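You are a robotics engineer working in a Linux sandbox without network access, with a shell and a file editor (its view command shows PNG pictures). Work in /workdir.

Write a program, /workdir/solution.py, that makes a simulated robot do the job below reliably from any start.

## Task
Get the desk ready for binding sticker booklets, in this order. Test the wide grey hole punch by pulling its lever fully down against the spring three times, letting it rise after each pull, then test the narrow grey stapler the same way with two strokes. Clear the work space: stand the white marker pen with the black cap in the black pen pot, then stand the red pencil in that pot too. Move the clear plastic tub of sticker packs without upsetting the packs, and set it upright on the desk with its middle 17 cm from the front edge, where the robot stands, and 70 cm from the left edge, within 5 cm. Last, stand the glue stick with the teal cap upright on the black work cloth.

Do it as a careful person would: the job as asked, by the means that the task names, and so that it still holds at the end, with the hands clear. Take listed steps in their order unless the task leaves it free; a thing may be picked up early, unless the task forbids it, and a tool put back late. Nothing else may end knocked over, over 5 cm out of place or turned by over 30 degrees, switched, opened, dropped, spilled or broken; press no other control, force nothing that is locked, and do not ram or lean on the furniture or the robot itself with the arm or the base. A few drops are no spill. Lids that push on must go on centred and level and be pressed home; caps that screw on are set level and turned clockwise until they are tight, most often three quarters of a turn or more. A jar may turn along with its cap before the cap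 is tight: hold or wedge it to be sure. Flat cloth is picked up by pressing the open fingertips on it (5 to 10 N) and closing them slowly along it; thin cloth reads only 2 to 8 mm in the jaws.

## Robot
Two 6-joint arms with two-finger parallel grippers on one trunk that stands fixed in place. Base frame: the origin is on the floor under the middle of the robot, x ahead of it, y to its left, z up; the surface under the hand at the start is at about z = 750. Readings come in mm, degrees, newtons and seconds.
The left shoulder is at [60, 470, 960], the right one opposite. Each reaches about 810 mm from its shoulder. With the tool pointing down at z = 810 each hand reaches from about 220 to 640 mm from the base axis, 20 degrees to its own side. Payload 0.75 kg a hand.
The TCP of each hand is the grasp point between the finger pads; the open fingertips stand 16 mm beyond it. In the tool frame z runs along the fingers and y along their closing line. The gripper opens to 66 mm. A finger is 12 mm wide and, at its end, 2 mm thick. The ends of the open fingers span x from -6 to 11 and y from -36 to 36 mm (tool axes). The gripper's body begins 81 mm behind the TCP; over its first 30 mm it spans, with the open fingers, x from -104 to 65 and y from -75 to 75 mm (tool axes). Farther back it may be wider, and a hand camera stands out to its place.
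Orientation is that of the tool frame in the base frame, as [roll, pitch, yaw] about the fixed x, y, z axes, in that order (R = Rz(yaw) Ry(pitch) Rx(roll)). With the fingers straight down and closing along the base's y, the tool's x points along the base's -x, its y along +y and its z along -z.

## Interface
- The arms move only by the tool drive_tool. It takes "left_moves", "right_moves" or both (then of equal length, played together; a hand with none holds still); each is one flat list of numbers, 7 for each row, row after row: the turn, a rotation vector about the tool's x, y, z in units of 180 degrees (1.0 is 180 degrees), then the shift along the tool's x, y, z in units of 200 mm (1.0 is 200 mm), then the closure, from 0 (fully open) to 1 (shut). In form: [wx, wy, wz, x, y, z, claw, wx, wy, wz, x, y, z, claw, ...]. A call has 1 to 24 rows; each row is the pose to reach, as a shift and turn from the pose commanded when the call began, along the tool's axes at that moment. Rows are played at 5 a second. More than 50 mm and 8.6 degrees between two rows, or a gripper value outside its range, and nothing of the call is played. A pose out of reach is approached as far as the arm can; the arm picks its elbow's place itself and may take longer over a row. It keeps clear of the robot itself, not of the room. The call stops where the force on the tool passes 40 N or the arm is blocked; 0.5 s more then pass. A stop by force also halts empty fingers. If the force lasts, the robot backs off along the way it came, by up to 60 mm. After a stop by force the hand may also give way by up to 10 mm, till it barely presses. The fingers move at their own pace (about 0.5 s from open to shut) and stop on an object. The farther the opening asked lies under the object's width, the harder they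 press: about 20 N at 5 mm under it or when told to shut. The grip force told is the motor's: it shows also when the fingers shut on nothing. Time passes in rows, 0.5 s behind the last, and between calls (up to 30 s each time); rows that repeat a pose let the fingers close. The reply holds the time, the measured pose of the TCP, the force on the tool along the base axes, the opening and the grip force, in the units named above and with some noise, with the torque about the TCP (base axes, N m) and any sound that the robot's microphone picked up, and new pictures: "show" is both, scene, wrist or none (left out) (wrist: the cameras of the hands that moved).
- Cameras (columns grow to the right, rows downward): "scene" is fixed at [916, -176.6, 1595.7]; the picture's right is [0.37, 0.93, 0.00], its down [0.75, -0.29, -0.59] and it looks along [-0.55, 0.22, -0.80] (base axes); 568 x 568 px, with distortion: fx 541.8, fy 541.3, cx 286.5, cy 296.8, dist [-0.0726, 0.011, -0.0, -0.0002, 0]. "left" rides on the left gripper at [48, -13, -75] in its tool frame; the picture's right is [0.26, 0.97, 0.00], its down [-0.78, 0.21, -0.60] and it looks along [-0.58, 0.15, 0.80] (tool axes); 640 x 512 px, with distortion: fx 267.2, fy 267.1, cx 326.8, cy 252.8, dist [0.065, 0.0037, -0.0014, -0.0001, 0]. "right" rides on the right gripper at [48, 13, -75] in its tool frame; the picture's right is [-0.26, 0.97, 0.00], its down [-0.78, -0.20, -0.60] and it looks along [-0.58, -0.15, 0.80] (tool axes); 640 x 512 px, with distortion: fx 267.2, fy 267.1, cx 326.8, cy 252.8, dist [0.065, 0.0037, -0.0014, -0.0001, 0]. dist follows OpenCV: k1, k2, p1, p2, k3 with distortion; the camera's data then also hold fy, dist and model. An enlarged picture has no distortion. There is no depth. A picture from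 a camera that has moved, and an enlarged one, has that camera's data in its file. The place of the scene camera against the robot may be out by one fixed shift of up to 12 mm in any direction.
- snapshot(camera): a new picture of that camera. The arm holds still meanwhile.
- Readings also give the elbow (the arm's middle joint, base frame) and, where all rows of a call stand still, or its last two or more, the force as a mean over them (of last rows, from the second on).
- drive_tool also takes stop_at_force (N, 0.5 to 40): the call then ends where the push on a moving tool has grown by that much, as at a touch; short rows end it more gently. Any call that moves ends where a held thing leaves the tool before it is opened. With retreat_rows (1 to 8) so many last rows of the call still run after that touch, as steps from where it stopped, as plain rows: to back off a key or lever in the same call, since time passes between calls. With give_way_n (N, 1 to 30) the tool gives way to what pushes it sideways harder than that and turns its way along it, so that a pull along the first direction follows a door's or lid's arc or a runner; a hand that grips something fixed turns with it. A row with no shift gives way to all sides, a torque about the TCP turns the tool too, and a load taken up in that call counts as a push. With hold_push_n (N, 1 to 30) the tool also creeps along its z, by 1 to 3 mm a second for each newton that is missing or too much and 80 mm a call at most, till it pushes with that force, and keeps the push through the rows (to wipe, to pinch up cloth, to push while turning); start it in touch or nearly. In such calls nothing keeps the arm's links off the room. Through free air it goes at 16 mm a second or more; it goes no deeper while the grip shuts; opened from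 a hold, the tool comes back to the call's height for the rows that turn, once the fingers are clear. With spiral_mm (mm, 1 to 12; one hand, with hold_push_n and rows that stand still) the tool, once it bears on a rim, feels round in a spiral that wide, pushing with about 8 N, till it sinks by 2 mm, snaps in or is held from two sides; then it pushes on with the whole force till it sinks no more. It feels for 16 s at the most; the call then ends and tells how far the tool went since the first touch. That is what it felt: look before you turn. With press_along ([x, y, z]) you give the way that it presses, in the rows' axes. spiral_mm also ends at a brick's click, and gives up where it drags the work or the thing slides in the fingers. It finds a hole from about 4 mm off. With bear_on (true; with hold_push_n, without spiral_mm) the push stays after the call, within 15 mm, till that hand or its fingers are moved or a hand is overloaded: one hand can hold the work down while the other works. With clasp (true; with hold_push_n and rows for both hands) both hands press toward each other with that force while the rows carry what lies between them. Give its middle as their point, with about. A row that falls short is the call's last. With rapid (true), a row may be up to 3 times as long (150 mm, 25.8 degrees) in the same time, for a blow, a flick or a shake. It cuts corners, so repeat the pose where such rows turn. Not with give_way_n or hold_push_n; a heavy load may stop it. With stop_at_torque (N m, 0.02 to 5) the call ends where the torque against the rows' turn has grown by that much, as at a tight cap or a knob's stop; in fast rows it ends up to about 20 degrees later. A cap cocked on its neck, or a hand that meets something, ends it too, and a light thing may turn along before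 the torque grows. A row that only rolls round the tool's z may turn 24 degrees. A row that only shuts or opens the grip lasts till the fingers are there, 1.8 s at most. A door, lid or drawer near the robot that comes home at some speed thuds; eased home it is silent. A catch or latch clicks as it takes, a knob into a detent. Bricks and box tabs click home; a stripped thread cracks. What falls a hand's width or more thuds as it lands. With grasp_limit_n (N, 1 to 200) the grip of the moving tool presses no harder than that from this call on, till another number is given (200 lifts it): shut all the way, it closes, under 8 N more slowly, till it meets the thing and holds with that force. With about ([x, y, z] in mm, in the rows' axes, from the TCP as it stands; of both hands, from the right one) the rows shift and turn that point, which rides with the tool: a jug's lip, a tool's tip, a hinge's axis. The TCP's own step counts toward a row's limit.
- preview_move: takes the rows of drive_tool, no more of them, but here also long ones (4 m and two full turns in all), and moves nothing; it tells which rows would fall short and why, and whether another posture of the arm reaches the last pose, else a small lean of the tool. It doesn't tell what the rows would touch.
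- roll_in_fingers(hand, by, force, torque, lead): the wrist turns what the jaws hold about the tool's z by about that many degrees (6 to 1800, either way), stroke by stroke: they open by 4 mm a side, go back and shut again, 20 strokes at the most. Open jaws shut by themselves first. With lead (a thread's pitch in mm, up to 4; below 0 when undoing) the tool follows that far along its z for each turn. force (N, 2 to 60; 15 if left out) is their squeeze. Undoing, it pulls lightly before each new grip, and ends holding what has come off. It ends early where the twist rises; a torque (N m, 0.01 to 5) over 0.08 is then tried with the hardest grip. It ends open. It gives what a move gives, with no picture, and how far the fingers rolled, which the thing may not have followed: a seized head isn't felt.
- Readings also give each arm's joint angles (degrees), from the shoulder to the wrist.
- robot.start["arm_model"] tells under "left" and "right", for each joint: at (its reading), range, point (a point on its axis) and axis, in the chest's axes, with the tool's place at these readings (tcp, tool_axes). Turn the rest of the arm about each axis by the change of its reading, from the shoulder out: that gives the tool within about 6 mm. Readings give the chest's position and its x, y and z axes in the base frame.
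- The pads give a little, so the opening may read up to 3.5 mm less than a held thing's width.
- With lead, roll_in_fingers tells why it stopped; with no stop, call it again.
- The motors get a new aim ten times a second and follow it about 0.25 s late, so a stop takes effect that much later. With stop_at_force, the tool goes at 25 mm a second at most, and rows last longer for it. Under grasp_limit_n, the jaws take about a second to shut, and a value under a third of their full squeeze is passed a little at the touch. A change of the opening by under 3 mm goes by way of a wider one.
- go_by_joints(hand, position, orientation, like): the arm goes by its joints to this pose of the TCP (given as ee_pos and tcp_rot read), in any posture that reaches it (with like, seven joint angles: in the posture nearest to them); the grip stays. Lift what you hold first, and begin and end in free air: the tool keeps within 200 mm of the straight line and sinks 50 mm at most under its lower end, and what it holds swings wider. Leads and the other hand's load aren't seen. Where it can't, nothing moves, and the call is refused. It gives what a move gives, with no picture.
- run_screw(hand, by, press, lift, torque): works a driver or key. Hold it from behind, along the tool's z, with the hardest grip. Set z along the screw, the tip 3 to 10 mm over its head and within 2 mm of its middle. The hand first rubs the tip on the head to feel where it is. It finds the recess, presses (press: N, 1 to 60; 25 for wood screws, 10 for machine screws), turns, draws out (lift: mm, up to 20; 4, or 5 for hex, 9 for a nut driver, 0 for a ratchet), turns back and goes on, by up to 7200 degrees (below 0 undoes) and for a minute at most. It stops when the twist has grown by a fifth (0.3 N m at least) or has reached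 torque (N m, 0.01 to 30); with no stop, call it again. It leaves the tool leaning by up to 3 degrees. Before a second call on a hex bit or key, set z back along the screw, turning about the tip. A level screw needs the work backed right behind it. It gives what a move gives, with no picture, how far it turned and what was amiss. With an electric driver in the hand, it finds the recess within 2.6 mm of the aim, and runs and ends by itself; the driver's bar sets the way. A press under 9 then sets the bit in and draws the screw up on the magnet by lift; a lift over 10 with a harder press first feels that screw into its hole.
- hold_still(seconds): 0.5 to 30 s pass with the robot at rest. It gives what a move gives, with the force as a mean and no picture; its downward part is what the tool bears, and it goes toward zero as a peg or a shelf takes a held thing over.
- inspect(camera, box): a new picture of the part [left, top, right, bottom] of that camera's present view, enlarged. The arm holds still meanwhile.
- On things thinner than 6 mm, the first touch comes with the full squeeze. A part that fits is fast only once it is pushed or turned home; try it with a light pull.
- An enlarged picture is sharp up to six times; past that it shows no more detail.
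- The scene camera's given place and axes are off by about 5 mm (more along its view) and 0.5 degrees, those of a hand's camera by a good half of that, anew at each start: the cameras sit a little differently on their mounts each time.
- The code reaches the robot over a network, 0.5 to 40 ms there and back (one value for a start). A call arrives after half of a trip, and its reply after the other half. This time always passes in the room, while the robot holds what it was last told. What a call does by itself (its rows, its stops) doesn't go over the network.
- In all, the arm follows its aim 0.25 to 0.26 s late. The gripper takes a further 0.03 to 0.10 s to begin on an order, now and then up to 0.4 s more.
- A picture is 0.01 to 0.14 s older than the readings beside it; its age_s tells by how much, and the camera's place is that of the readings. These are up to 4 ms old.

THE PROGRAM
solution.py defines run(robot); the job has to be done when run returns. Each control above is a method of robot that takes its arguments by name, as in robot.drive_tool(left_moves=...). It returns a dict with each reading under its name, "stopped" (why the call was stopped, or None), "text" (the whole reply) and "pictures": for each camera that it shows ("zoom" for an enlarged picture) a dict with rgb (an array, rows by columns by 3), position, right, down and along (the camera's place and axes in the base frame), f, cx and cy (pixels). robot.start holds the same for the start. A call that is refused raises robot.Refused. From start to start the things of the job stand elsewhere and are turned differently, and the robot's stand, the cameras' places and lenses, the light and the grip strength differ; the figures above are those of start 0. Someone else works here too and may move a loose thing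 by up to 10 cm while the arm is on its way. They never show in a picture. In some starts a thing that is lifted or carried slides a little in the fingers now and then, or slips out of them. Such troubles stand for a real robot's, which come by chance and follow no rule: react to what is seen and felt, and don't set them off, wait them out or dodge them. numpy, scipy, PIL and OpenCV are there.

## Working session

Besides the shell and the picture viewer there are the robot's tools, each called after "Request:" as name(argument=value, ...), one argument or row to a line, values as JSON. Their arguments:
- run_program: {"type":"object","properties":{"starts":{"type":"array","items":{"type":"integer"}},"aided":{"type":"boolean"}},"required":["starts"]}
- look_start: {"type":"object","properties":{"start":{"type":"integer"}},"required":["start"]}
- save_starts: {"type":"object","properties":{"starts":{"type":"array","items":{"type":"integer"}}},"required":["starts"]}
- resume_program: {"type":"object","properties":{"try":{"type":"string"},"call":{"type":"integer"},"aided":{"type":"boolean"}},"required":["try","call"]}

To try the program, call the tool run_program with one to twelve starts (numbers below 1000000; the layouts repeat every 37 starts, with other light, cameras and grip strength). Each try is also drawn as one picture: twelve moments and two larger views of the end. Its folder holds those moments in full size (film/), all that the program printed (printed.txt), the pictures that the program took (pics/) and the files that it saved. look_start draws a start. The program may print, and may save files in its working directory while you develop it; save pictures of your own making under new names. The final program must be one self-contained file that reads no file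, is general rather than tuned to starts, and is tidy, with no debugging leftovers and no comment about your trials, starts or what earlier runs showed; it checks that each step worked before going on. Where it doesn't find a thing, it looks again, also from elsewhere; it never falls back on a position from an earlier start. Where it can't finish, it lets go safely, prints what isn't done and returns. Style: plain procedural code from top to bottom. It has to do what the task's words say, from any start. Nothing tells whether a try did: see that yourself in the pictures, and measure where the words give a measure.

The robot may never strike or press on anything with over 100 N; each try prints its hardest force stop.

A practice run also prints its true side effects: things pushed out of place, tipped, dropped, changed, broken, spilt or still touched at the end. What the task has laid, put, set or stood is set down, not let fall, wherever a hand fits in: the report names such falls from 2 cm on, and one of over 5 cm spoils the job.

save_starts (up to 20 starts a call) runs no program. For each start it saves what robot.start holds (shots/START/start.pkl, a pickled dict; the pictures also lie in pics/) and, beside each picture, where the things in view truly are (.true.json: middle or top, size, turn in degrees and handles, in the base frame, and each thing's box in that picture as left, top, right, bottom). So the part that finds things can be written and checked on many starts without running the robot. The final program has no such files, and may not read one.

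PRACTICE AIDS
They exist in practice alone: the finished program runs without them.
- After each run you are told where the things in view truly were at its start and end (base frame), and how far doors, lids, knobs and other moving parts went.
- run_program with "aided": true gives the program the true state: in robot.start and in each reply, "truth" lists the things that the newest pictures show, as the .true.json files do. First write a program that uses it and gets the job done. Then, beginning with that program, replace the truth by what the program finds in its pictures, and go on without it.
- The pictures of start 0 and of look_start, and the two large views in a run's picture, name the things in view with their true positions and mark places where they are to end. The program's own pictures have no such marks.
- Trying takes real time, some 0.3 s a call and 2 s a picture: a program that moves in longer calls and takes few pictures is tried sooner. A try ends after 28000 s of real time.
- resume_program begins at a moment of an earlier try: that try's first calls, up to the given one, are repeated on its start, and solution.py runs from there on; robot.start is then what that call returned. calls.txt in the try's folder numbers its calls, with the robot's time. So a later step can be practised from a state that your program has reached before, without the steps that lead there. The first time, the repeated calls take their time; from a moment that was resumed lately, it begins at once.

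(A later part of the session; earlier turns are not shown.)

View /workdir/viz/a.png

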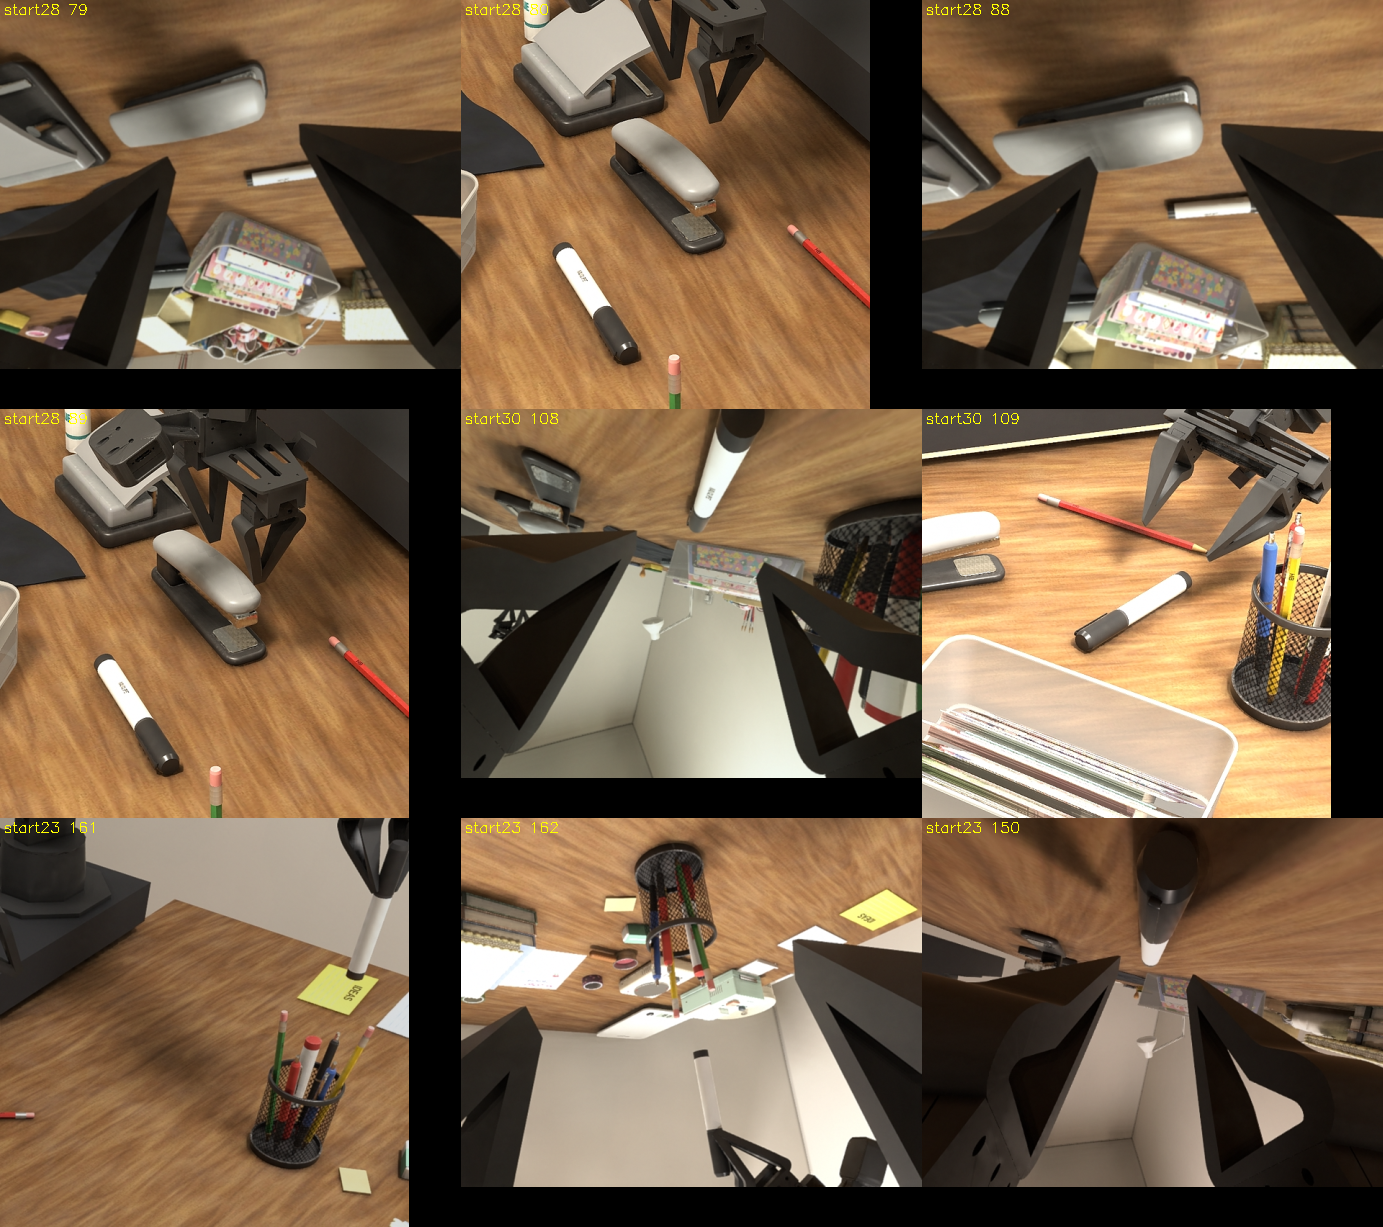

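```bash
cd /workdir/dev; wc -l parts/*; cat parts/10_geometry* parts/20_clearance* parts/30_motion*
```

```text
  140 parts/10_geometry.py
   72 parts/20_clearance.py
  201 parts/30_motion.py
  210 parts/40_pictures.py
  210 parts/50_finding.py
  145 parts/55_survey.py
   61 parts/60_levers.py
  107 parts/65_holding.py
  416 parts/70_rods.py
  196 parts/80_tub.py
  114 parts/85_glue.py
   37 parts/90_run.py
 1909 total
"""Get the desk ready for binding sticker booklets.

The arms' readings and the cameras' places are first calibrated against each other by the grain of the desk.
Every thing is then found by fitting a small colour model to the pictures, just before it is handled, and every
step is checked before the next one begins. Lengths are in mm, angles in degrees, poses are 4 x 4 matrices.
"""
from functools import partial
from itertools import product

import cv2
import numpy as np
from scipy.ndimage import grey_erosion, uniform_filter1d
from scipy.optimize import least_squares
from scipy.spatial.transform import Rotation

DESK = 750.0
UP = np.array([0.0, 0.0, 1.0])
SIDE = {"left": -1, "right": 1}
OTHER = {"left": "right", "right": "left"}
UPPER_ARM = np.array([60.0, 0.0, 300.0])
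FOREARM = 300.0
HAND_LENGTH = 199.6
FULL_OPENING = 66.0
JOINT_LOW = np.array([-120, -95, 8, -168, 10, -169])
JOINT_HIGH = np.array([120, 65, 168, 168, 120, 169])
STRETCHED = 58.0


# ------------------------------------------------------------------------------------------------ geometry

def turn_y(angle):
    c, s = np.cos(np.radians(angle)), np.sin(np.radians(angle))
    return np.array([[c, 0, s], [0, 1, 0], [-s, 0, c]])


def turn_z(angle):
    c, s = np.cos(np.radians(angle)), np.sin(np.radians(angle))
    return np.array([[c, -s, 0], [s, c, 0], [0, 0, 1]])


def frame(position=(0, 0, 0), axes=np.eye(3)):
    pose = np.eye(4)
    pose[:3, :3], pose[:3, 3] = axes, position
    return pose


def twist(six):
    """The pose given by a rotation vector and a shift."""
    return frame(six[3:], cv2.Rodrigues(np.radians(six[:3]))[0])


def shifted(pose, shift):
    return frame(shift) @ pose


def place(pose, points):
    return np.asarray(points, float) @ pose[:3, :3].T + pose[:3, 3]


def unit(vector):
    return vector / np.maximum(np.linalg.norm(vector, axis=-1, keepdims=True), 1e-9)


def heading(vector):
    return np.degrees(np.arctan2(vector[1], vector[0]))


def angle_between(a, b):
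    return np.degrees(np.arccos(np.clip(unit(a) @ unit(b), -1, 1)))


def difference(a, b):
    """The rotation vector and the shift that lead from pose a to pose b, along the axes of a."""
    step = np.linalg.inv(a) @ b
    return Rotation.from_matrix(step[:3, :3]).as_rotvec(degrees=True), step[:3, 3]


def between(a, b, shift_step, turn_step):
    """Evenly spaced poses on the straight way from a (left out) to b."""
    turn, shift = difference(a, b)
    count = int(max(np.linalg.norm(shift) / shift_step, np.linalg.norm(turn) / turn_step)) + 1
    return [a @ twist(np.r_[turn, shift] * k / count) for k in range(1, count + 1)]


def pointing(azimuth, lean, roll):
    """Tool axes with the fingers leaning from straight down toward the azimuth."""
    return turn_z(azimuth) @ turn_y(180 - lean) @ turn_z(roll)


def shoulder(hand):
    return np.array([60.0, -470.0 * SIDE[hand], 960.0])


def elbow(hand, joints):
    return shoulder(hand) + turn_z(SIDE[hand] * joints[0]) @ turn_y(joints[1]) @ UPPER_ARM


def tool_at(hand, joints):
    side = SIDE[hand]
    forearm = turn_z(side * joints[0]) @ turn_y(joints[1] + joints[2])
    axes = forearm @ turn_z(side * joints[3]) @ turn_y(joints[4]) @ turn_z(side * joints[5])
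    return frame(elbow(hand, joints) + FOREARM * forearm[:, 2] + HAND_LENGTH * axes[:, 2], axes)


def solve_joints(hand, pose):
    """The elbow-up joint angles for a tool pose; a pose out of reach gives a stretched arm."""
    side, upper = SIDE[hand], np.linalg.norm(UPPER_ARM)
    wrist = pose[:3, 3] - HAND_LENGTH * pose[:3, 2] - shoulder(hand)
    reach = np.clip(np.linalg.norm(wrist), 20, upper + FOREARM - 1e-6)
    bend = np.degrees(np.arccos((reach ** 2 - upper ** 2 - FOREARM ** 2) / (2 * upper * FOREARM)))
    rise = np.degrees(np.arccos((reach ** 2 + upper ** 2 - FOREARM ** 2) / (2 * upper * reach)))
    pitch = heading([wrist[2], np.hypot(wrist[0], wrist[1])]) - rise
    crank = heading(UPPER_ARM[[2, 0]])
    rest = (turn_z(heading(wrist)) @ turn_y(pitch + bend)).T @ pose[:3, :3]
    return np.array([side * heading(wrist), pitch - crank, bend + crank, side * heading(rest[:2, 2]),
                     np.degrees(np.arccos(np.clip(rest[2, 2], -1, 1))), side * heading([-rest[2, 0], rest[2, 1]])])


def reach_joints(hand, pose):
    """The joint angles for a pose that lies well within the arm's range, or None."""
    joints = solve_joints(hand, pose)
    usable = (joints > JOINT_LOW).all() and (joints < JOINT_HIGH).all() and joints[2] > 28
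    return joints if usable else None


def straight_way(hand, poses, step=20.0):
    """The joint angles along straight lines through the poses, or None where the arm cannot follow them."""
    way = [solve_joints(hand, poses[0])]
    for a, b in zip(poses, poses[1:]):
        for pose in between(a, b, step, step / 4):
            joints = reach_joints(hand, pose)
            if joints is None or np.abs(joints - way[-1]).max() > 30:
                return None
            way.append(joints)
    return way


def joint_way(a, b):
    count = int(np.abs((b - a) / [3, 3, 3, 6, 6, 7]).max()) + 1
    return [a + (b - a) * k / count for k in range(count + 1)]


# ----------------------------------------------------------------------------------------------- clearance

# Spheres (x, y, z, radius) in the tool's frame. A finger's y counts outward from its pad.
FINGER_BALLS = np.array([[2.5 + side * spread, radius, 16 - depth, radius] for side in (-1, 1)
                         for depth, radius, spread in ((2.5, 2.5, 6), (8, 3.5, 5), (15, 5, 5), (24, 7, 5.5),
                                                       (35, 9.5, 6), (49, 12.5, 7), (68, 15, 8))])
HAND_BALLS = np.array([[x, y, -96, 20] for x in (-12, 12) for y in (-56, -28, 0, 28, 56)]
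                      + [[50, 13, -86, 15], [50, -13, -86, 15], [28, 0, -108, 18], [-45, 0, -110, 24],
                         [-86, 10, -114, 27], [-86, -10, -114, 27], [0, 0, -130, 36], [0, 0, -165, 32],
                         [0, 0, -200, 34]], float)
# Upright blocks: x, y, yaw, half length, half width, rounding added all round, height of the top.
ROBOT_BLOCKS = np.array([(0, 0, 0, 165, 592, 0, 835), (60, 470, 0, 0, 0, 85, 985), (60, -470, 0, 0, 0, 85, 985)])
UNSURVEYED = (620, 100, 0, 210, 500, 0, DESK + 180)


def carry_balls(pose, balls):
    return np.c_[place(pose, balls[:, :3]), balls[:, 3]]


def finger_balls(opening):
    one = FINGER_BALLS + [0, opening / 2, 0, 0]
    return np.r_[one, one * [1, -1, 1, 1]]


def rod_balls(a, b, radius):
    count = int(np.linalg.norm(np.subtract(b, a)) / radius / 1.5) + 2
    return np.c_[np.linspace(a, b, count), np.full(count, radius)]


def arm_balls(hand, joints, opening):
    """Spheres round the fingers, the hand and the forearm."""
    pose = tool_at(hand, joints)
    forearm = rod_balls(pose[:3, 3] - HAND_LENGTH * pose[:3, 2], elbow(hand, joints), 36)
    return np.r_[carry_balls(pose, np.r_[finger_balls(opening), HAND_BALLS]), forearm]


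def block_gaps(balls, blocks):
    """How far each sphere stays from the nearest block."""
    x, y, yaw, length, width, rounding, top = np.array(blocks, float).T[:, :, None]
    dx, dy, c, s = balls[:, 0] - x, balls[:, 1] - y, np.cos(np.radians(yaw)), np.sin(np.radians(yaw))
    aside = np.hypot(np.maximum(np.abs(c * dx + s * dy) - length, 0), np.maximum(np.abs(c * dy - s * dx) - width, 0))
    aside, over = aside - rounding, balls[:, 2] - top
    outside = np.hypot(np.maximum(aside, 0), np.maximum(over, 0)) + np.minimum(np.maximum(aside, over), 0)
    return outside.min(0) - balls[:, 3]


def ball_gap(a, b):
    return (np.linalg.norm(a[:, None, :3] - b[None, :, :3], axis=-1) - a[:, None, 3] - b[None, :, 3]).min()


def over_desk(balls):
    return (balls[:, 2] - balls[:, 3]).min() - DESK


def blocks_but(job, *names):
    """The robot's stand, with a berth round it, and the things on the desk as last seen, without the named ones."""
    things = [thing["block"] for name, thing in job["things"].items() if name not in names]
    return [*(ROBOT_BLOCKS + job["berth"] * np.array([0, 0, 0, 0, 0, 1, 1])), *job["keep_out"], *things]


def way_gaps(job, hand, way, load=None):
    """The clearance of the arm and its load from the desk, the things and the other arm along a way."""
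    other = arm_balls(OTHER[hand], true_joints(job, OTHER[hand]), FULL_OPENING) + [0, 0, 0, 20]
    blocks, gaps = blocks_but(job), []
    for joints in way:
        balls = arm_balls(hand, joints, opening_of(job, hand))
        if load is not None:
            balls = np.r_[balls, carry_balls(tool_at(hand, joints), load)]
        gaps.append(min(block_gaps(balls, blocks).min(), over_desk(balls), ball_gap(balls, other)))
    return np.array(gaps)


# -------------------------------------------------------------------------------------------------- motion

STICTION = np.array([0.1, 0.75, 0.3, 0.12, 0.2, 0.22])
SOFTNESS = np.array([0.2, 0.2, 0.2, 0.65, 0.65, 0.65])  # degrees that each joint yields to one newton metre
TOUCH = 13.0  # newtons: more than friction alone shows while the tool goes down


def new_job(robot):
    """All that the program knows: the latest reading, the calibration, the things' places and what is in hand."""
    job = {"robot": robot, "reading": robot.start, "things": {}, "scene_error": np.zeros(6), "wood": {},
           "last_view": {}, "grip": None, "keep_out": [UNSURVEYED], "berth": 13.0, "tub_front": np.array([-1.0, 0, 0]),
           "strokes": {}, "held_end": {}, "potted": set(), "before": {}, "contents": {}}
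    for hand in SIDE:
        job[hand] = {"aim": read_pose(job, hand), "closure": 0.0, "direction": np.zeros(6),
                     "lag": {1: -STICTION, -1: STICTION}, "weight": 0.0,
                     "offsets": np.zeros(6), "mount_error": np.zeros(6), "base_error": np.zeros(3)}
    return job


def read_pose(job, hand):
    axes = Rotation.from_euler("xyz", job["reading"][hand + "_tcp_rot"], degrees=True).as_matrix()
    return frame(job["reading"][hand + "_ee_pos"], axes)


def read_joints(job, hand):
    return solve_joints(hand, read_pose(job, hand))


def as_true(job, hand, joints):
    """The joint angles of a faultless arm that would stand where this arm does when it reads these."""
    return solve_joints(hand, shifted(tool_at(hand, joints + job[hand]["offsets"]), job[hand]["base_error"]))


def as_read(job, hand, joints):
    return solve_joints(hand, shifted(tool_at(hand, joints), -job[hand]["base_error"])) - job[hand]["offsets"]


def true_joints(job, hand):
    return as_true(job, hand, read_joints(job, hand))


def true_pose(job, hand):
    return tool_at(hand, true_joints(job, hand))


def opening_of(job, hand):
    return job["reading"][hand + "_gripper_width"]


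def play(job, hand, aims, **options):
    """Command these tool poses, in rows and calls of the allowed size. Gives why it was stopped, or None."""
    arm = job[hand]
    poses = [pose for a, b in zip([arm["aim"]] + aims, aims) for pose in between(a, b, 48, 8.3)]
    calls = -(-len(poses) // 24)
    for part in np.array_split(np.array(poses), calls):
        rows = []
        for pose in part:
            turn, shift = difference(arm["aim"], pose)
            rows += [*(turn / 180), *(shift / 200), arm["closure"]]
        job["reading"] = job["robot"].drive_tool(**{hand + "_moves": [float(v) for v in rows]}, **options)
        arm["aim"] = part[-1]
        if job["reading"]["stopped"]:
            arm["aim"], arm["direction"] = read_pose(job, hand), np.zeros(6)
            arm["lag"] = {1: -STICTION, -1: STICTION}
            return job["reading"]["stopped"]
        if "out of reach" in job["reading"]["text"]:
            lag = np.where(arm["direction"] > 0, arm["lag"][1], arm["lag"][-1])
            arm["aim"] = tool_at(hand, read_joints(job, hand) - lag)
            job["berth"] = job["berth"] + 5 * ("robot's body" in job["reading"]["text"])
            return "out of reach"
    return None


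def yielding(hand, joints):
    """How far the joints give way to one newton that pushes the tool up."""
    rises = [tool_at(hand, joints + step)[2, 3] - tool_at(hand, joints)[2, 3] for step in np.eye(6)]
    return SOFTNESS * np.degrees(rises) / 1000


def follow(job, hand, way, learn=True, push=0.0, **options):
    """Drive along true joint angles, aiming each joint ahead by the lag that friction gives it in its direction.

    The aim also leads by what it takes to bear the weight in the hand, and to end up pressing down with the push.
    """
    arm = job[hand]
    before = read_joints(job, hand)
    way = np.array([as_read(job, hand, joints) for joints in way])
    way = np.r_[way[:-1], [0.3 * way[-2] + 0.7 * way[-1]], way[-1:]]
    leads = [(arm["weight"] - push * k / (len(way) - 1)) * yielding(hand, joints) for k, joints in enumerate(way)]
    lag, aims = before - solve_joints(hand, arm["aim"]) + leads[0], []
    for k in range(1, len(way)):
        step = way[k] - way[k - 1]
        arm["direction"] = np.where(np.abs(step) > 0.012, np.sign(step), arm["direction"])
        lag = np.where(np.abs(step) > 0.012, np.where(step > 0, arm["lag"][1], arm["lag"][-1]), lag)
        if k == 1:
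            aims.append(way[0] - lag + leads[0])
        aims.append(way[k] - lag + leads[k])
    stopped = play(job, hand, [tool_at(hand, joints) for joints in aims + aims[-1:]], **options)
    if learn and not stopped:
        now = read_joints(job, hand)
        stuck = (np.abs(now - before) < 0.03) & (np.abs(way[-1] - now) > 0.08)
        seen = np.clip(now - aims[-1] + leads[-1] - 0.12 * stuck * arm["direction"], -3.5, 3.5)
        lags = {sign: np.where(arm["direction"] == sign, seen, arm["lag"][sign]) for sign in (1, -1)}
        width = np.clip(lags[-1] - lags[1], 0.5 * STICTION, 2.8 * STICTION + 0.2)
        arm["lag"] = {1: np.where(arm["direction"] < 0, lags[-1] - width, lags[1]),
                      -1: np.where(arm["direction"] < 0, lags[-1], lags[1] + width)}
    return stopped


def settle(job, hand, goal, within):
    """Correct the tool until it truly lies this near the goal. It gives up where something holds the tool back."""
    lag, last_miss = job[hand]["lag"], np.inf
    for _ in range(6):
        turn, miss = (np.linalg.norm(part) for part in difference(true_pose(job, hand), goal))
        if miss < within and turn < within / 2:
            return
        held_back = miss > max(7, 0.8 * last_miss) or bearing(job, hand) > TOUCH
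        if held_back or follow(job, hand, [true_joints(job, hand), solve_joints(hand, goal)]):
            job[hand]["lag"] = lag
            return
        last_miss = miss


def move(job, hand, goal, within=None, step=20.0, **options):
    """Move the tool along a straight line."""
    way = straight_way(hand, [true_pose(job, hand), goal], step)
    if way is None:
        way = joint_way(true_joints(job, hand), solve_joints(hand, goal))
    stopped = follow(job, hand, way, **options)
    if within and not stopped:
        settle(job, hand, goal, within)
    return stopped


def above(hand, pose, height):
    """The joint angles for the pose raised by this much, drawn in toward the shoulder as far as need be."""
    inward = unit((shoulder(hand) - pose[:3, 3]) * [1, 1, 0])
    for back in range(0, int(height) + 1, 20):
        joints = reach_joints(hand, shifted(pose, height * UP + back * inward))
        if joints is not None:
            return joints
    return solve_joints(hand, pose)


def travel(job, hand, goal, load=None, within=None):
    """Go to a pose through free air, as low as keeps the arm and its load clear of everything."""
    start, end, best = true_joints(job, hand), solve_joints(hand, goal), None
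    heights = (0, 40, 90, 150, 220, 300)
    for first, last in sorted(((a, b) for a in heights for b in heights), key=sum):
        corners = [start, above(hand, tool_at(hand, start), first), above(hand, goal, last), end]
        way = [start] + [q for a, b in zip(corners, corners[1:]) if np.abs(a - b).max() > 1e-3
                         for q in joint_way(a, b)[1:]] + [end]
        gaps = way_gaps(job, hand, way, load)
        along = np.r_[0, np.cumsum(np.abs(np.diff(way, axis=0)).max(1))]
        wanted = np.minimum(30, np.minimum(gaps[0] - 3 + along / 2, gaps[-1] - 3 + (along[-1] - along) / 2))
        shortfall = (wanted - gaps).max()
        if best is None or shortfall < best[0]:
            best = shortfall, way[:-1] if len(way) > 2 else way
        if shortfall <= 0:
            break
    if best[0] > 22:
        raise RuntimeError(f"the {hand} arm has no clear way")
    if follow(job, hand, best[1]):
        raise RuntimeError(f"the {hand} arm was stopped on its way")
    if within:
        settle(job, hand, goal, within)


def bearing(job, hand):
    """The upward force on the tool, with the joints' friction in it."""
    return job["reading"][hand + "_ft_force"][2]


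def ease_off(job, hand):
    """Where the tool presses down harder than a touch, raise its aim by as much."""
    if bearing(job, hand) > TOUCH:
        aim = solve_joints(hand, job[hand]["aim"])
        play(job, hand, [tool_at(hand, aim + (bearing(job, hand) - TOUCH + 3) * yielding(hand, aim))] * 2)


def touch_down(job, hand, goal):
    """Lower the tool in short steps until it is at the goal or bears on something."""
    for pose in between(true_pose(job, hand), goal, 7, 5):
        if bearing(job, hand) > TOUCH or move(job, hand, pose, step=3.0, learn=False):
            break
    ease_off(job, hand)


def set_fingers(job, hand, opening):
    """Open or shut the fingers; a stop halts them, so they are then told again."""
    job[hand]["closure"] = float(np.clip(1 - opening / FULL_OPENING, 0, 1))
    if play(job, hand, [job[hand]["aim"]] * 3):
        play(job, hand, [job[hand]["aim"]] * 3)


def open_fingers(job, hand):
    """Open the fingers fully, which also takes them out of their camera's view."""
    if opening_of(job, hand) < FULL_OPENING - 5:
        set_fingers(job, hand, FULL_OPENING)
```

```bash
cd /workdir/dev; cat parts/40_pictures* parts/50_finding*
```

```text
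# ------------------------------------------------------------------------------------------------ pictures

WOOD_TINT = np.array([0.29, 0.36])


def eye_pose(job, view):
    """The calibrated pose of the camera that took a picture."""
    if view["camera"] == "scene":
        return view["told_eye"] @ twist(job["scene_error"])
    hand, arm = view["camera"], job[view["camera"]]
    mount = np.linalg.inv(tool_at(hand, view["joints"][hand])) @ view["told_eye"]
    tool = shifted(tool_at(hand, view["joints"][hand] + arm["offsets"]), arm["base_error"])
    return tool @ mount @ twist(arm["mount_error"])


def make_view(job, camera, picture):
    view = {"camera": camera, "rgb": np.asarray(picture["rgb"]),
            "lens": np.array([[picture["f"], 0, picture["cx"]], [0, picture.get("fy", picture["f"]), picture["cy"]],
                              [0, 0, 1]]),
            "dist": np.array(picture.get("dist", np.zeros(5)), float),
            "told_eye": frame(picture["position"], Rotation.from_matrix(
                np.transpose([picture["right"], picture["down"], picture["along"]])).as_matrix()),
            "joints": {hand: read_joints(job, hand) for hand in SIDE},
            "openings": {hand: opening_of(job, hand) for hand in SIDE}}
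    view["eye"] = eye_pose(job, view)
    view["colours"] = colour_maps(job, view)
    view["open"] = unblocked(job, view)
    return view


def look(job, camera):
    view = make_view(job, camera, job["robot"].snapshot(camera=camera)["pictures"][camera])
    job["last_view"][camera] = view
    return view


def zoom(job, camera, point, radius):
    """An enlarged picture of the surroundings of a point; None if the camera does not see it."""
    last = job["last_view"][camera]
    height, width = last["rgb"].shape[:2]
    (u, v), depth = project(last, point), (point - last["eye"][:3, 3]) @ last["eye"][:3, 2]
    if depth < 50 or not (0 < u < width and 0 < v < height):
        return None
    half = int(np.clip(last["lens"][0, 0] * radius / depth, height / 12, height / 2 - 2))
    u, v = int(np.clip(u, half, width - half)), int(np.clip(v, half, height - half))
    reply = job["robot"].inspect(camera=camera, box=[u - half, v - half, u + half, v + half])
    return make_view(job, camera, reply["pictures"]["zoom"])


def project(view, points):
    """The pixels of points in the base frame; points behind the camera fall far outside the picture."""
    x, y, z = np.moveaxis((np.asarray(points, float) - view["eye"][:3, 3]) @ view["eye"][:3, :3], -1, 0)
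    k1, k2, p1, p2, _ = view["dist"]
    ahead = z > 0.35 * np.hypot(x, y)
    x, y = x / np.where(ahead, z, 1e9), y / np.where(ahead, z, 1e9)
    r2 = x * x + y * y
    scale = 1 + k1 * r2 + k2 * r2 * r2
    u = view["lens"][0, 0] * (x * scale + 2 * p1 * x * y + p2 * (r2 + 2 * x * x)) + view["lens"][0, 2]
    v = view["lens"][1, 1] * (y * scale + p1 * (r2 + 2 * y * y) + 2 * p2 * x * y) + view["lens"][1, 2]
    return np.where(ahead[..., None], np.stack([u, v], -1), -9999)


def sample(image, pixels):
    grid = np.float32(pixels if pixels.ndim == 3 else pixels[None])
    values = cv2.remap(image, grid[..., 0], grid[..., 1], cv2.INTER_LINEAR)
    return values if pixels.ndim == 3 else values[0]


def level_grid(xs, ys, z):
    return np.stack(np.broadcast_arrays(xs[:, None], ys[None, :], z), -1).astype(float)


def ramp(values, low, high):
    return np.clip((values - low) / (high - low), 0, 1)


def colour_maps(job, view):
    """How much each pixel is of each colour, judged against the desk's wood in the same picture."""
    logs = np.log(cv2.GaussianBlur(np.float32(view["rgb"]), (0, 0), 0.6) + 6)
    a, b, level = logs[..., 0] - logs[..., 1], logs[..., 1] - logs[..., 2], logs.mean(-1)
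    wood = job["wood"].get(view["camera"], np.r_[WOOD_TINT, 4.6])
    for spread in (0.17, 0.1):
        like = (np.abs(a - wood[0]) < spread) & (np.abs(b - wood[1]) < spread)
        if like.mean() > 0.05:
            wood = np.array([np.median(a[like]), np.median(b[like]), np.median(level[like])])
    job["wood"][view["camera"]] = wood
    a, b, level = a - wood[0], b - wood[1], level - wood[2]
    greyness = -(a * WOOD_TINT[0] + b * WOOD_TINT[1]) / (WOOD_TINT @ WOOD_TINT)
    redness = (a * WOOD_TINT[1] - b * WOOD_TINT[0]) / np.linalg.norm(WOOD_TINT)
    grey = ramp(greyness, 0.45, 0.8) * ramp(greyness, 1.7, 1.35) * ramp(np.abs(redness), 0.25, 0.15)
    maps = {"wood": ramp(greyness, 0.7, 0.35) * ramp(greyness, -0.8, -0.5) * ramp(np.abs(redness), 0.2, 0.1),
            "light": grey * ramp(level, -0.15, 0.25), "white": grey * ramp(level, 0.2, 0.65),
            "dark": np.maximum(grey * ramp(level, 0.0, -0.4), ramp(level, -0.9, -1.3)),
            "red": ramp(redness, 0.12, 0.35) * ramp(greyness, 0.9, 0.6), "level": level,
            "bright": ramp(level, -0.1, 1.0) * ramp(greyness, 0.3, 0.7),
            "teal": ramp(a, -0.55, -0.85) * ramp(np.abs(b + 0.36), 0.3, 0.18), "blue": ramp(b, -0.6, -0.85),
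            "green": ramp(a, -0.4, -0.55) * ramp(b, -0.2, 0), "yellow": ramp(b, 0.3, 0.6) * ramp(a, -0.4, -0.25)}
    return {name: np.float32(image) for name, image in {**maps, "logs": logs}.items()}


def unblocked(job, view):
    """1 where a picture shows neither the arms nor the camera's own fingers."""
    mask = np.ones(view["rgb"].shape[:2], np.float32)
    for hand in SIDE:
        joints, opening = as_true(job, hand, view["joints"][hand]), view["openings"][hand]
        if hand == view["camera"]:
            wedge = np.array([[x * half, opening / 2 + y, z] for x in (-1, 1) for z, half, reach in
                              ((19, 9, 6), (-20, 14, 26), (-38, 18, 60), (-72, 24, 70)) for y in (-3, reach)])
            for sign in (-1, 1):
                rays = place(np.linalg.inv(view["eye"]) @ tool_at(hand, joints), wedge * [1, sign, 1])
                pixels = rays[:, :2] / np.maximum(rays[:, 2:], 2) * view["lens"][0, 0] + view["lens"][:2, 2]
                cv2.fillConvexPoly(mask, cv2.convexHull(np.int32(np.clip(pixels, -2e4, 2e4))), 0)
        else:
            balls = np.r_[arm_balls(hand, joints, opening), rod_balls(shoulder(hand), elbow(hand, joints), 36)]
            depths = (balls[:, :3] - view["eye"][:3, 3]) @ view["eye"][:3, 2]
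            for pixel, radius, depth in zip(project(view, balls[:, :3]), balls[:, 3], depths):
                if pixel[0] > -9000:
                    cv2.circle(mask, np.int32(pixel), int(view["lens"][0, 0] * (1.2 * radius + 2) / depth), 0, -1)
    return mask


def gather(views, colour, points):
    """The mean colour value of points over the views that show them, and how many views do."""
    total, count = 0, 0
    for view in views:
        pixels = project(view, points)
        shown = sample(view["open"], pixels)
        total, count = total + shown * sample(view["colours"][colour], pixels), count + shown
    return total / np.maximum(count, 1), count


# --------------------------------------------------------------------------------------------- calibration

GRAIN_STEP = 1.5
GRAIN_XS, GRAIN_YS = np.arange(80, 900, GRAIN_STEP), np.arange(-850, 950, GRAIN_STEP)


def grain(view):
    """The desk's grain seen from above, and where the picture shows it."""
    pixels = project(view, level_grid(GRAIN_XS, GRAIN_YS, DESK))
    wood = cv2.erode(np.float32(sample(view["colours"]["wood"] * view["open"], pixels) > 0.7), np.ones((3, 3)))
    level = sample(view["colours"]["level"], pixels)
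    mean = cv2.GaussianBlur(level * wood, (0, 0), 4) / (cv2.GaussianBlur(wood, (0, 0), 4) + 1e-3)
    return cv2.GaussianBlur(np.clip(level - mean, -0.15, 0.15) * wood, (0, 0), 0.7), wood


def sight_lines(view, points):
    return unit(place(np.linalg.inv(view["eye"]), points))


def match_grain(scene, view, reach):
    """Pairs of sight lines, of the scene camera and of a hand's camera, to the same spots of the grain."""
    (known, known_wood), (seen, seen_wood), half = grain(scene), grain(view), 14
    margin, size = half + reach, (2 * half + 1, 2 * half + 1)
    usable = (cv2.blur(seen_wood, size) > 0.85) & (cv2.blur(known_wood, size) > 0.5)
    spots = np.argwhere(usable[margin:-margin - 1:9, margin:-margin - 1:9]) * 9 + margin
    pairs = []
    for i, j in np.random.default_rng(0).permutation(spots)[:150]:
        fit = cv2.matchTemplate(known[i - margin:i + margin + 1, j - margin:j + margin + 1],
                                seen[i - half:i + half + 1, j - half:j + half + 1], cv2.TM_CCOEFF_NORMED)
        _, peak, _, (c, r) = cv2.minMaxLoc(fit)
        if peak > 0.65 and 0 < r < 2 * reach and 0 < c < 2 * reach:
            low, high = np.array([fit[r - 1, c], fit[r, c - 1]]), np.array([fit[r + 1, c], fit[r, c + 1]])
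            shift = np.array([r, c]) - reach + 0.5 * (low - high) / (low - 2 * peak + high - 1e-9)
            point = np.array([GRAIN_XS[i], GRAIN_YS[j], DESK])
            pairs.append([point + np.r_[shift * GRAIN_STEP, 0], point])
    pairs = np.reshape(pairs, (-1, 2, 3))
    return sight_lines(scene, pairs[:, 0]), sight_lines(view, pairs[:, 1])


def set_errors(job, errors):
    job["scene_error"] = errors[:6]
    for hand, own in zip(SIDE, np.split(errors[6:], 2)):
        job[hand]["offsets"], job[hand]["mount_error"], job[hand]["base_error"] = np.split(own, [6, 12])


def mismatch(job, scene, view, pairs):
    """By how many thousandths of a radian the hand camera's sight lines miss the spots."""
    eye = eye_pose(job, scene)
    rays = pairs[0] @ eye[:3, :3].T
    spots = eye[:3, 3] + rays * (DESK - eye[2, 3]) / rays[:, 2:]
    return 1000 * (unit(place(np.linalg.inv(eye_pose(job, view)), spots)) - pairs[1])


def calibrate(job, scene, views):
    """Fit the joints' offsets and the cameras' errors so that all pictures agree on the desk's grain."""
    spread = np.r_[0.5, 0.5, 0.5, 11, 11, 11,
                   np.tile([1, 0.5, 0.6, 3.5, 2, 2.5, 0.3, 0.3, 0.3, 2.5, 2.5, 3.5, 4, 4, 3], 2)]

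    def residuals(errors, matches, scale):
        set_errors(job, errors * spread)
        misses = [mismatch(job, scene, view, pairs) / scale for view, pairs in matches]
        return np.concatenate([(miss / (1 + (miss ** 2).sum(1, keepdims=True)) ** 0.42).ravel() * 0.5
                               for miss in misses] + [errors])

    errors = np.zeros(len(spread))
    for reach, scales in ((45, (60, 15, 5)), (12, (8, 2.5)), (4, (2,))):
        matches = [(view, match_grain(scene, view, reach)) for view in views]
        for scale in scales:
            errors = least_squares(residuals, errors, args=(matches, scale), max_nfev=25, ftol=1e-4).x
        set_errors(job, errors * spread)
        for view in [scene] + views:
            view["eye"] = eye_pose(job, view)
    for view in [scene] + views:
        view["open"] = unblocked(job, view)
    agreed = [view["camera"] for view, pairs in matches
              if (np.linalg.norm(mismatch(job, scene, view, pairs), axis=1) < 5).sum() >= 15]
    return all(agreed.count(hand) >= 3 for hand in SIDE)


# ------------------------------------------------------------------------------------------ finding things

WORK_SPACE = (470, 0), (300, 660)


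def sleeve(start, end, radius, count=6, around=8):
    """Points on a cylinder round the x axis."""
    angles = np.arange(count * around) * 2 * np.pi * (1 + 1 / (count * around)) / around
    return np.c_[np.linspace(start, end, len(angles)), radius * np.cos(angles), radius * np.sin(angles)]


def flanks(start, end, radius):
    xs = np.arange(start, end, 4.0)
    return np.c_[xs, np.full(len(xs), radius)]


def outline(length, width, rounding, z, count=48):
    """Points round a level rectangle with these half sides, widened all round by the rounding."""
    angles = np.radians(np.arange(0, 360, 5) + 2.5)
    ways = np.c_[np.cos(angles), np.sin(angles)]
    corners = np.sign(ways) * [length, width] + rounding * ways
    corners = np.r_[corners, corners[:1]]
    along = np.r_[0, np.cumsum(np.linalg.norm(np.diff(corners, axis=0), axis=1))]
    spots = np.linspace(0, along[-1], count, endpoint=False)
    return np.c_[np.interp(spots, along, corners[:, 0]), np.interp(spots, along, corners[:, 1]), np.full(count, z)]


def sloped(points, rise):
    return points + points[:, :1] * rise * UP


def resting(height, yaws):
    return [frame((0, 0, DESK + height), turn_z(yaw)) for yaw in yaws]


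# A look is a list of (colour, weight, points in the thing's own frame). Rods lie along their x axis, and the
# levers rise toward +x. A footprint is the half length, half width, rounding and height of the thing as an obstacle,
# "rests" are its ways of lying on the desk, and "least" is the fit from which on it counts as seen. A rod is gripped
# at its "insets" from either end, with the fingertips "tip_height" over the desk.
KINDS = {
    "hole punch": {
        "look": [("light", 0.8, sloped(outline(39, 47, 4, 52, 40), 0.38)),
                 ("light", 0.2, sloped(outline(15, 22, 6, 56, 12), 0.38)),
                 ("light", -0.8, sloped(outline(47, 55, 5, 52, 40), 0.38)),
                 ("wood", -0.3, outline(42, 47, 6, 6, 32)), ("wood", 0.3, outline(48, 53, 10, 3, 32))],
        "rests": resting(0, range(0, 360, 10)), "footprint": (46, 51, 7, 76), "least": 0.6,
        "handle": (37, 0, 72), "stroke": 18.5},
    "stapler": {
        "look": [("light", 1.0, sleeve(-70, 56, 9, 5) @ turn_y(-6).T + [0, 0, 47]),
                 ("light", -0.6, sleeve(-70, 56, 24, 5) @ turn_y(-6).T + [0, 0, 47]),
                 ("light", -0.2, np.r_[sleeve(-92, -80, 8, 1), sleeve(66, 78, 8, 1)] @ turn_y(-6).T + [0, 0, 47]),
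                 ("wood", -0.3, outline(66, 10, 6, 5, 32)), ("wood", 0.3, outline(70, 14, 12, 3, 32))],
        "rests": resting(0, range(0, 360, 6)), "footprint": (66, 10, 10, 60), "least": 0.55,
        "handle": (40, 0, 58), "stroke": 14.5},
    "marker": {
        "look": [("white", 0.7, sleeve(-15, 58, 5)), ("white", -0.5, sleeve(-15, 58, 14)),
                 ("white", -0.3, np.r_[sleeve(-32, -19, 4, 2), sleeve(62, 75, 4, 2)]),
                 ("dark", 0.45, np.r_[sleeve(-65, -20, 6, 4), sleeve(62, 66, 6, 1)]),
                 ("dark", -0.3, np.r_[sleeve(-65, -20, 14, 4), sleeve(-76, -70, 5, 1), sleeve(70, 76, 5, 1)])],
        "rests": resting(9, range(0, 360, 6)), "footprint": (60, 0, 10, 19), "least": 0.45,
        "length": 135.0, "radius": 9.0, "insets": {1: 8, -1: 10}, "tip_height": 1.0, "best_lean": 55, "good_grip": 60,
        "pot_lean": 0.0, "flanks": np.r_[flanks(-63, -20, 8.8), flanks(-15, 64, 8.3)],
        "held_look": [("dark", 0.6, np.r_[sleeve(-65, -20, 6, 4), sleeve(62, 66, 6, 1)]),
                      ("dark", -0.3, np.r_[sleeve(-65, -20, 14, 4), sleeve(-80, -72, 5, 1), sleeve(72, 80, 5, 1)]),
                      ("dark", -0.2, np.r_[sleeve(-13, -5, 5, 2), sleeve(48, 56, 5, 2)]),
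                      ("wood", -0.4, sleeve(-15, 58, 5)), ("light", 0.2, sleeve(-15, 58, 5))]},
    "pencil": {
        "look": [("red", 1.0, sleeve(-67, 62, 2)), ("red", -0.6, sleeve(-67, 62, 7)),
                 ("red", -0.3, np.r_[sleeve(-84, -71, 1.5, 2), sleeve(65, 75, 1.5, 2)]),
                 ("wood", -0.15, sleeve(65, 85, 2, 2)), ("wood", 0.15, sleeve(-92, -72, 2, 2))],
        "rests": resting(4, range(0, 360, 3)), "footprint": (82, 0, 5, 9), "least": 0.6,
        "length": 172.0, "radius": 4.0, "insets": {1: 16, -1: 27}, "tip_height": -1.0, "best_lean": 42,
        "good_grip": 33, "pot_lean": 3.5, "flanks": flanks(-67, 62, 3.7)},
    "glue stick": {
        "look": [("teal", 0.7, sleeve(10, 44, 8)), ("teal", -0.4, sleeve(10, 44, 19)),
                 ("teal", -0.2, np.r_[sleeve(-20, -4, 4, 2), sleeve(56, 70, 4, 2)]),
                 ("light", 0.3, sleeve(-46, 0, 8)), ("light", -0.15, sleeve(-46, 0, 19))],
        "rests": [frame((0, 0, DESK + 48.5), turn_y(-90))] + resting(12.5, range(0, 360, 10)),
        "footprint": (37, 0, 13, 26), "least": 0.35,
        "length": 97.0, "radius": 12.5, "insets": {1: 22}, "tip_height": 2.0, "best_lean": 45, "good_grip": 30},
    "pen pot": {
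        "look": [("dark", 0.5, np.r_[outline(0, 0, 36, 4, 24), outline(0, 0, 22, 4, 12)]),
                 ("dark", -0.5, outline(0, 0, 46, 3)), ("wood", -0.3, outline(0, 0, 38, 4)),
                 ("wood", 0.3, outline(0, 0, 46, 3)), ("wood", -0.8, outline(0, 0, 40, 96)),
                 ("wood", 0.8, outline(0, 0, 46, 96))],
        "rests": resting(0, [0]), "footprint": (0, 0, 45, 176), "least": 0.48},
    "tub": {
        "look": [("bright", 1.5, outline(89, 53.5, 19, 65, 80)), ("bright", -0.75, outline(89, 53.5, 25, 65, 80)),
                 ("bright", -0.75, outline(89, 53.5, 13, 65, 80)),
                 ("wood", -0.3, outline(80, 45, 15, 62)), ("wood", 0.3, outline(89, 53.5, 30, 62))],
        "rests": resting(0, range(0, 180, 3)), "footprint": (89, 53.5, 21, 72), "least": 0.35},
    "desk corner": {
        "look": [("wood", 1.0, np.array([[x, -y, 0] for a in range(15, 135, 10) for x, y in ((a, 8), (8, a))])),
                 ("wood", -1.0, np.array([[x, -y, 0] for a in range(-5, 135, 10) for x, y in ((a, -8), (-8, a))]))],
        "rests": resting(0, [0]), "least": 0.72},
}


def likeness(views, look_of, poses):
    """How well the pictures show this look at each of the poses."""
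    total = 0
    for colour, weight, points in look_of:
        placed = np.einsum("nij,kj->nki", poses[:, :3, :3], points) + poses[:, None, :3, 3]
        values, counts = gather(views, colour, placed)
        total = total + weight * values.mean(1) / np.maximum(np.minimum(counts, 1).mean(1), 0.6)
    return total


def sharpness(views, profile, poses):
    """How clearly the colour changes across the outline of a rod, given as rows of x and radius, at each pose."""
    axis, total, count = poses[:, None, :3, 0], 0, 0
    middles = poses[:, None, :3, 3] + profile[:, :1] * axis
    for view in views:
        across = unit(np.cross(axis, middles - view["eye"][:3, 3]))
        for side in (across, -across):
            inner, outer = (project(view, middles + (profile[:, 1:] + step) * side) for step in (-0.9, 0.9))
            change = sample(view["colours"]["logs"], inner) - sample(view["colours"]["logs"], outer)
            shown = sample(view["open"], outer)
            total = total + (shown * np.tanh(np.linalg.norm(change, axis=-1) / 0.6)).sum(1)
            count = count + shown.sum(1)
    return total / np.maximum(count, len(profile))


def refine(worth, pose, spread, rounds=7):
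    """Move a pose to where it is worth most. The spread is a turn and a shift along the base's axes."""
    chance, mean, spread = np.random.default_rng(0), np.zeros(6), np.array(spread, float)

    def varied(steps):
        poses = np.tile(pose, (len(steps), 1, 1))
        poses[:, :3, :3] = Rotation.from_rotvec(steps[:, :3], degrees=True).as_matrix() @ pose[:3, :3]
        poses[:, :3, 3] += steps[:, 3:]
        return poses

    for _ in range(rounds):
        steps = mean + spread * chance.standard_normal((60 * np.count_nonzero(spread), 6))
        best = steps[np.argsort(-worth(varied(steps)))[:len(steps) // 9]]
        mean, spread = best.mean(0), 0.75 * best.std(0) + 0.25 * spread
    return varied(mean[None])[0], worth(varied(mean[None]))[0]


def settle_on_desk(views, kind, pose):
    turning = 3.0 if len(kind["rests"]) > 1 and not stands(pose) else 0.0
    return refine(partial(likeness, views, kind["look"]), pose, (0, 0, turning, 4, 4, 0))


def search(views, kind, middle, half):
    """A few rough resting poses, within a rectangle of the desk, at which the pictures may show a thing."""
    step, border = 3.0, 48
    xs, ys = (np.arange(m - h - border * step, m + h + border * step, step) for m, h in zip(middle, half))
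    layers, best, rests = {}, -9.0, 0
    for k, rest in enumerate(kind["rests"]):
        total = np.zeros((len(xs) - 2 * border, len(ys) - 2 * border), np.float32)
        for colour, weight, points in kind["look"]:
            for i, j, level in np.round(place(rest, points) / [step, step, 2 * step]).astype(int):
                if (colour, level) not in layers:
                    layers[colour, level] = gather(views, colour, level_grid(xs, ys, level * 2 * step))[0]
                total += weight / len(points) * layers[colour, level][border + i:i - border or None,
                                                                      border + j:j - border or None]
        best, rests = np.maximum(best, total), np.where(total > best, k, rests)
    found = []
    for _ in range(3):
        i, j = np.unravel_index(best.argmax(), best.shape)
        found.append(shifted(kind["rests"][rests[i, j]], [xs[i + border], ys[j + border], 0]))
        best[max(i - 6, 0):i + 7, max(j - 6, 0):j + 7] = -9
    return found


def best_fit(views, kind, middle, half, rough_views=None, before=None):
    """The resting pose at which the pictures show a thing, or None. A pose near the one before is preferred."""
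    def worth(pose, fit):
        if before is None:
            return fit
        turn, shift = difference(before, pose)
        return fit - 0.08 * (np.linalg.norm(shift) > 12) - 0.12 * (np.linalg.norm(turn) > 100 and "length" in kind)

    guesses = search(rough_views or views, kind, middle, half) + ([] if before is None else [before])
    fits = [settle_on_desk(views, kind, pose) for pose in guesses]
    pose, fit = max(fits, key=lambda found: worth(*found))
    TRACE("fit", [n for n in KINDS if KINDS[n] is kind], pose[:3, 3], round(heading(pose[:2, 0])), [round(float(f), 2) for _, f in fits])
    return pose if fit > kind["least"] else None


def stands(pose):
    return pose[2, 0] > 0.7


def note(job, name, pose):
    """Remember where a thing rests. The tub's y axis is kept toward the wall that faced the robot at first."""
    kind = KINDS[name]
    if name == "tub":
        pose = pose if pose[:3, 1] @ job["tub_front"] > 0 else pose @ frame(axes=turn_z(180))
        job["tub_front"] = pose[:3, 1]
    *shape, height = (0, 0, kind["radius"], kind["length"]) if stands(pose) else kind["footprint"]
    job["things"][name] = {"pose": pose, "block": (*pose[:2, 3], heading(pose[:2, 0]), *shape, DESK + height)}


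def spot(job, name, views, rough_views=None, anywhere=False):
    """Search the pictures for a thing, round its last place or all over the work space, and note where it is."""
    before = None if anywhere else where(job, name)
    area = WORK_SPACE if anywhere else (before[:2, 3], (125, 125))
    pose = best_fit(views, KINDS[name], *area, rough_views, before)
    if pose is not None:
        note(job, name, pose)
    return pose is not None


def where(job, name):
    return job["things"][name]["pose"]
```

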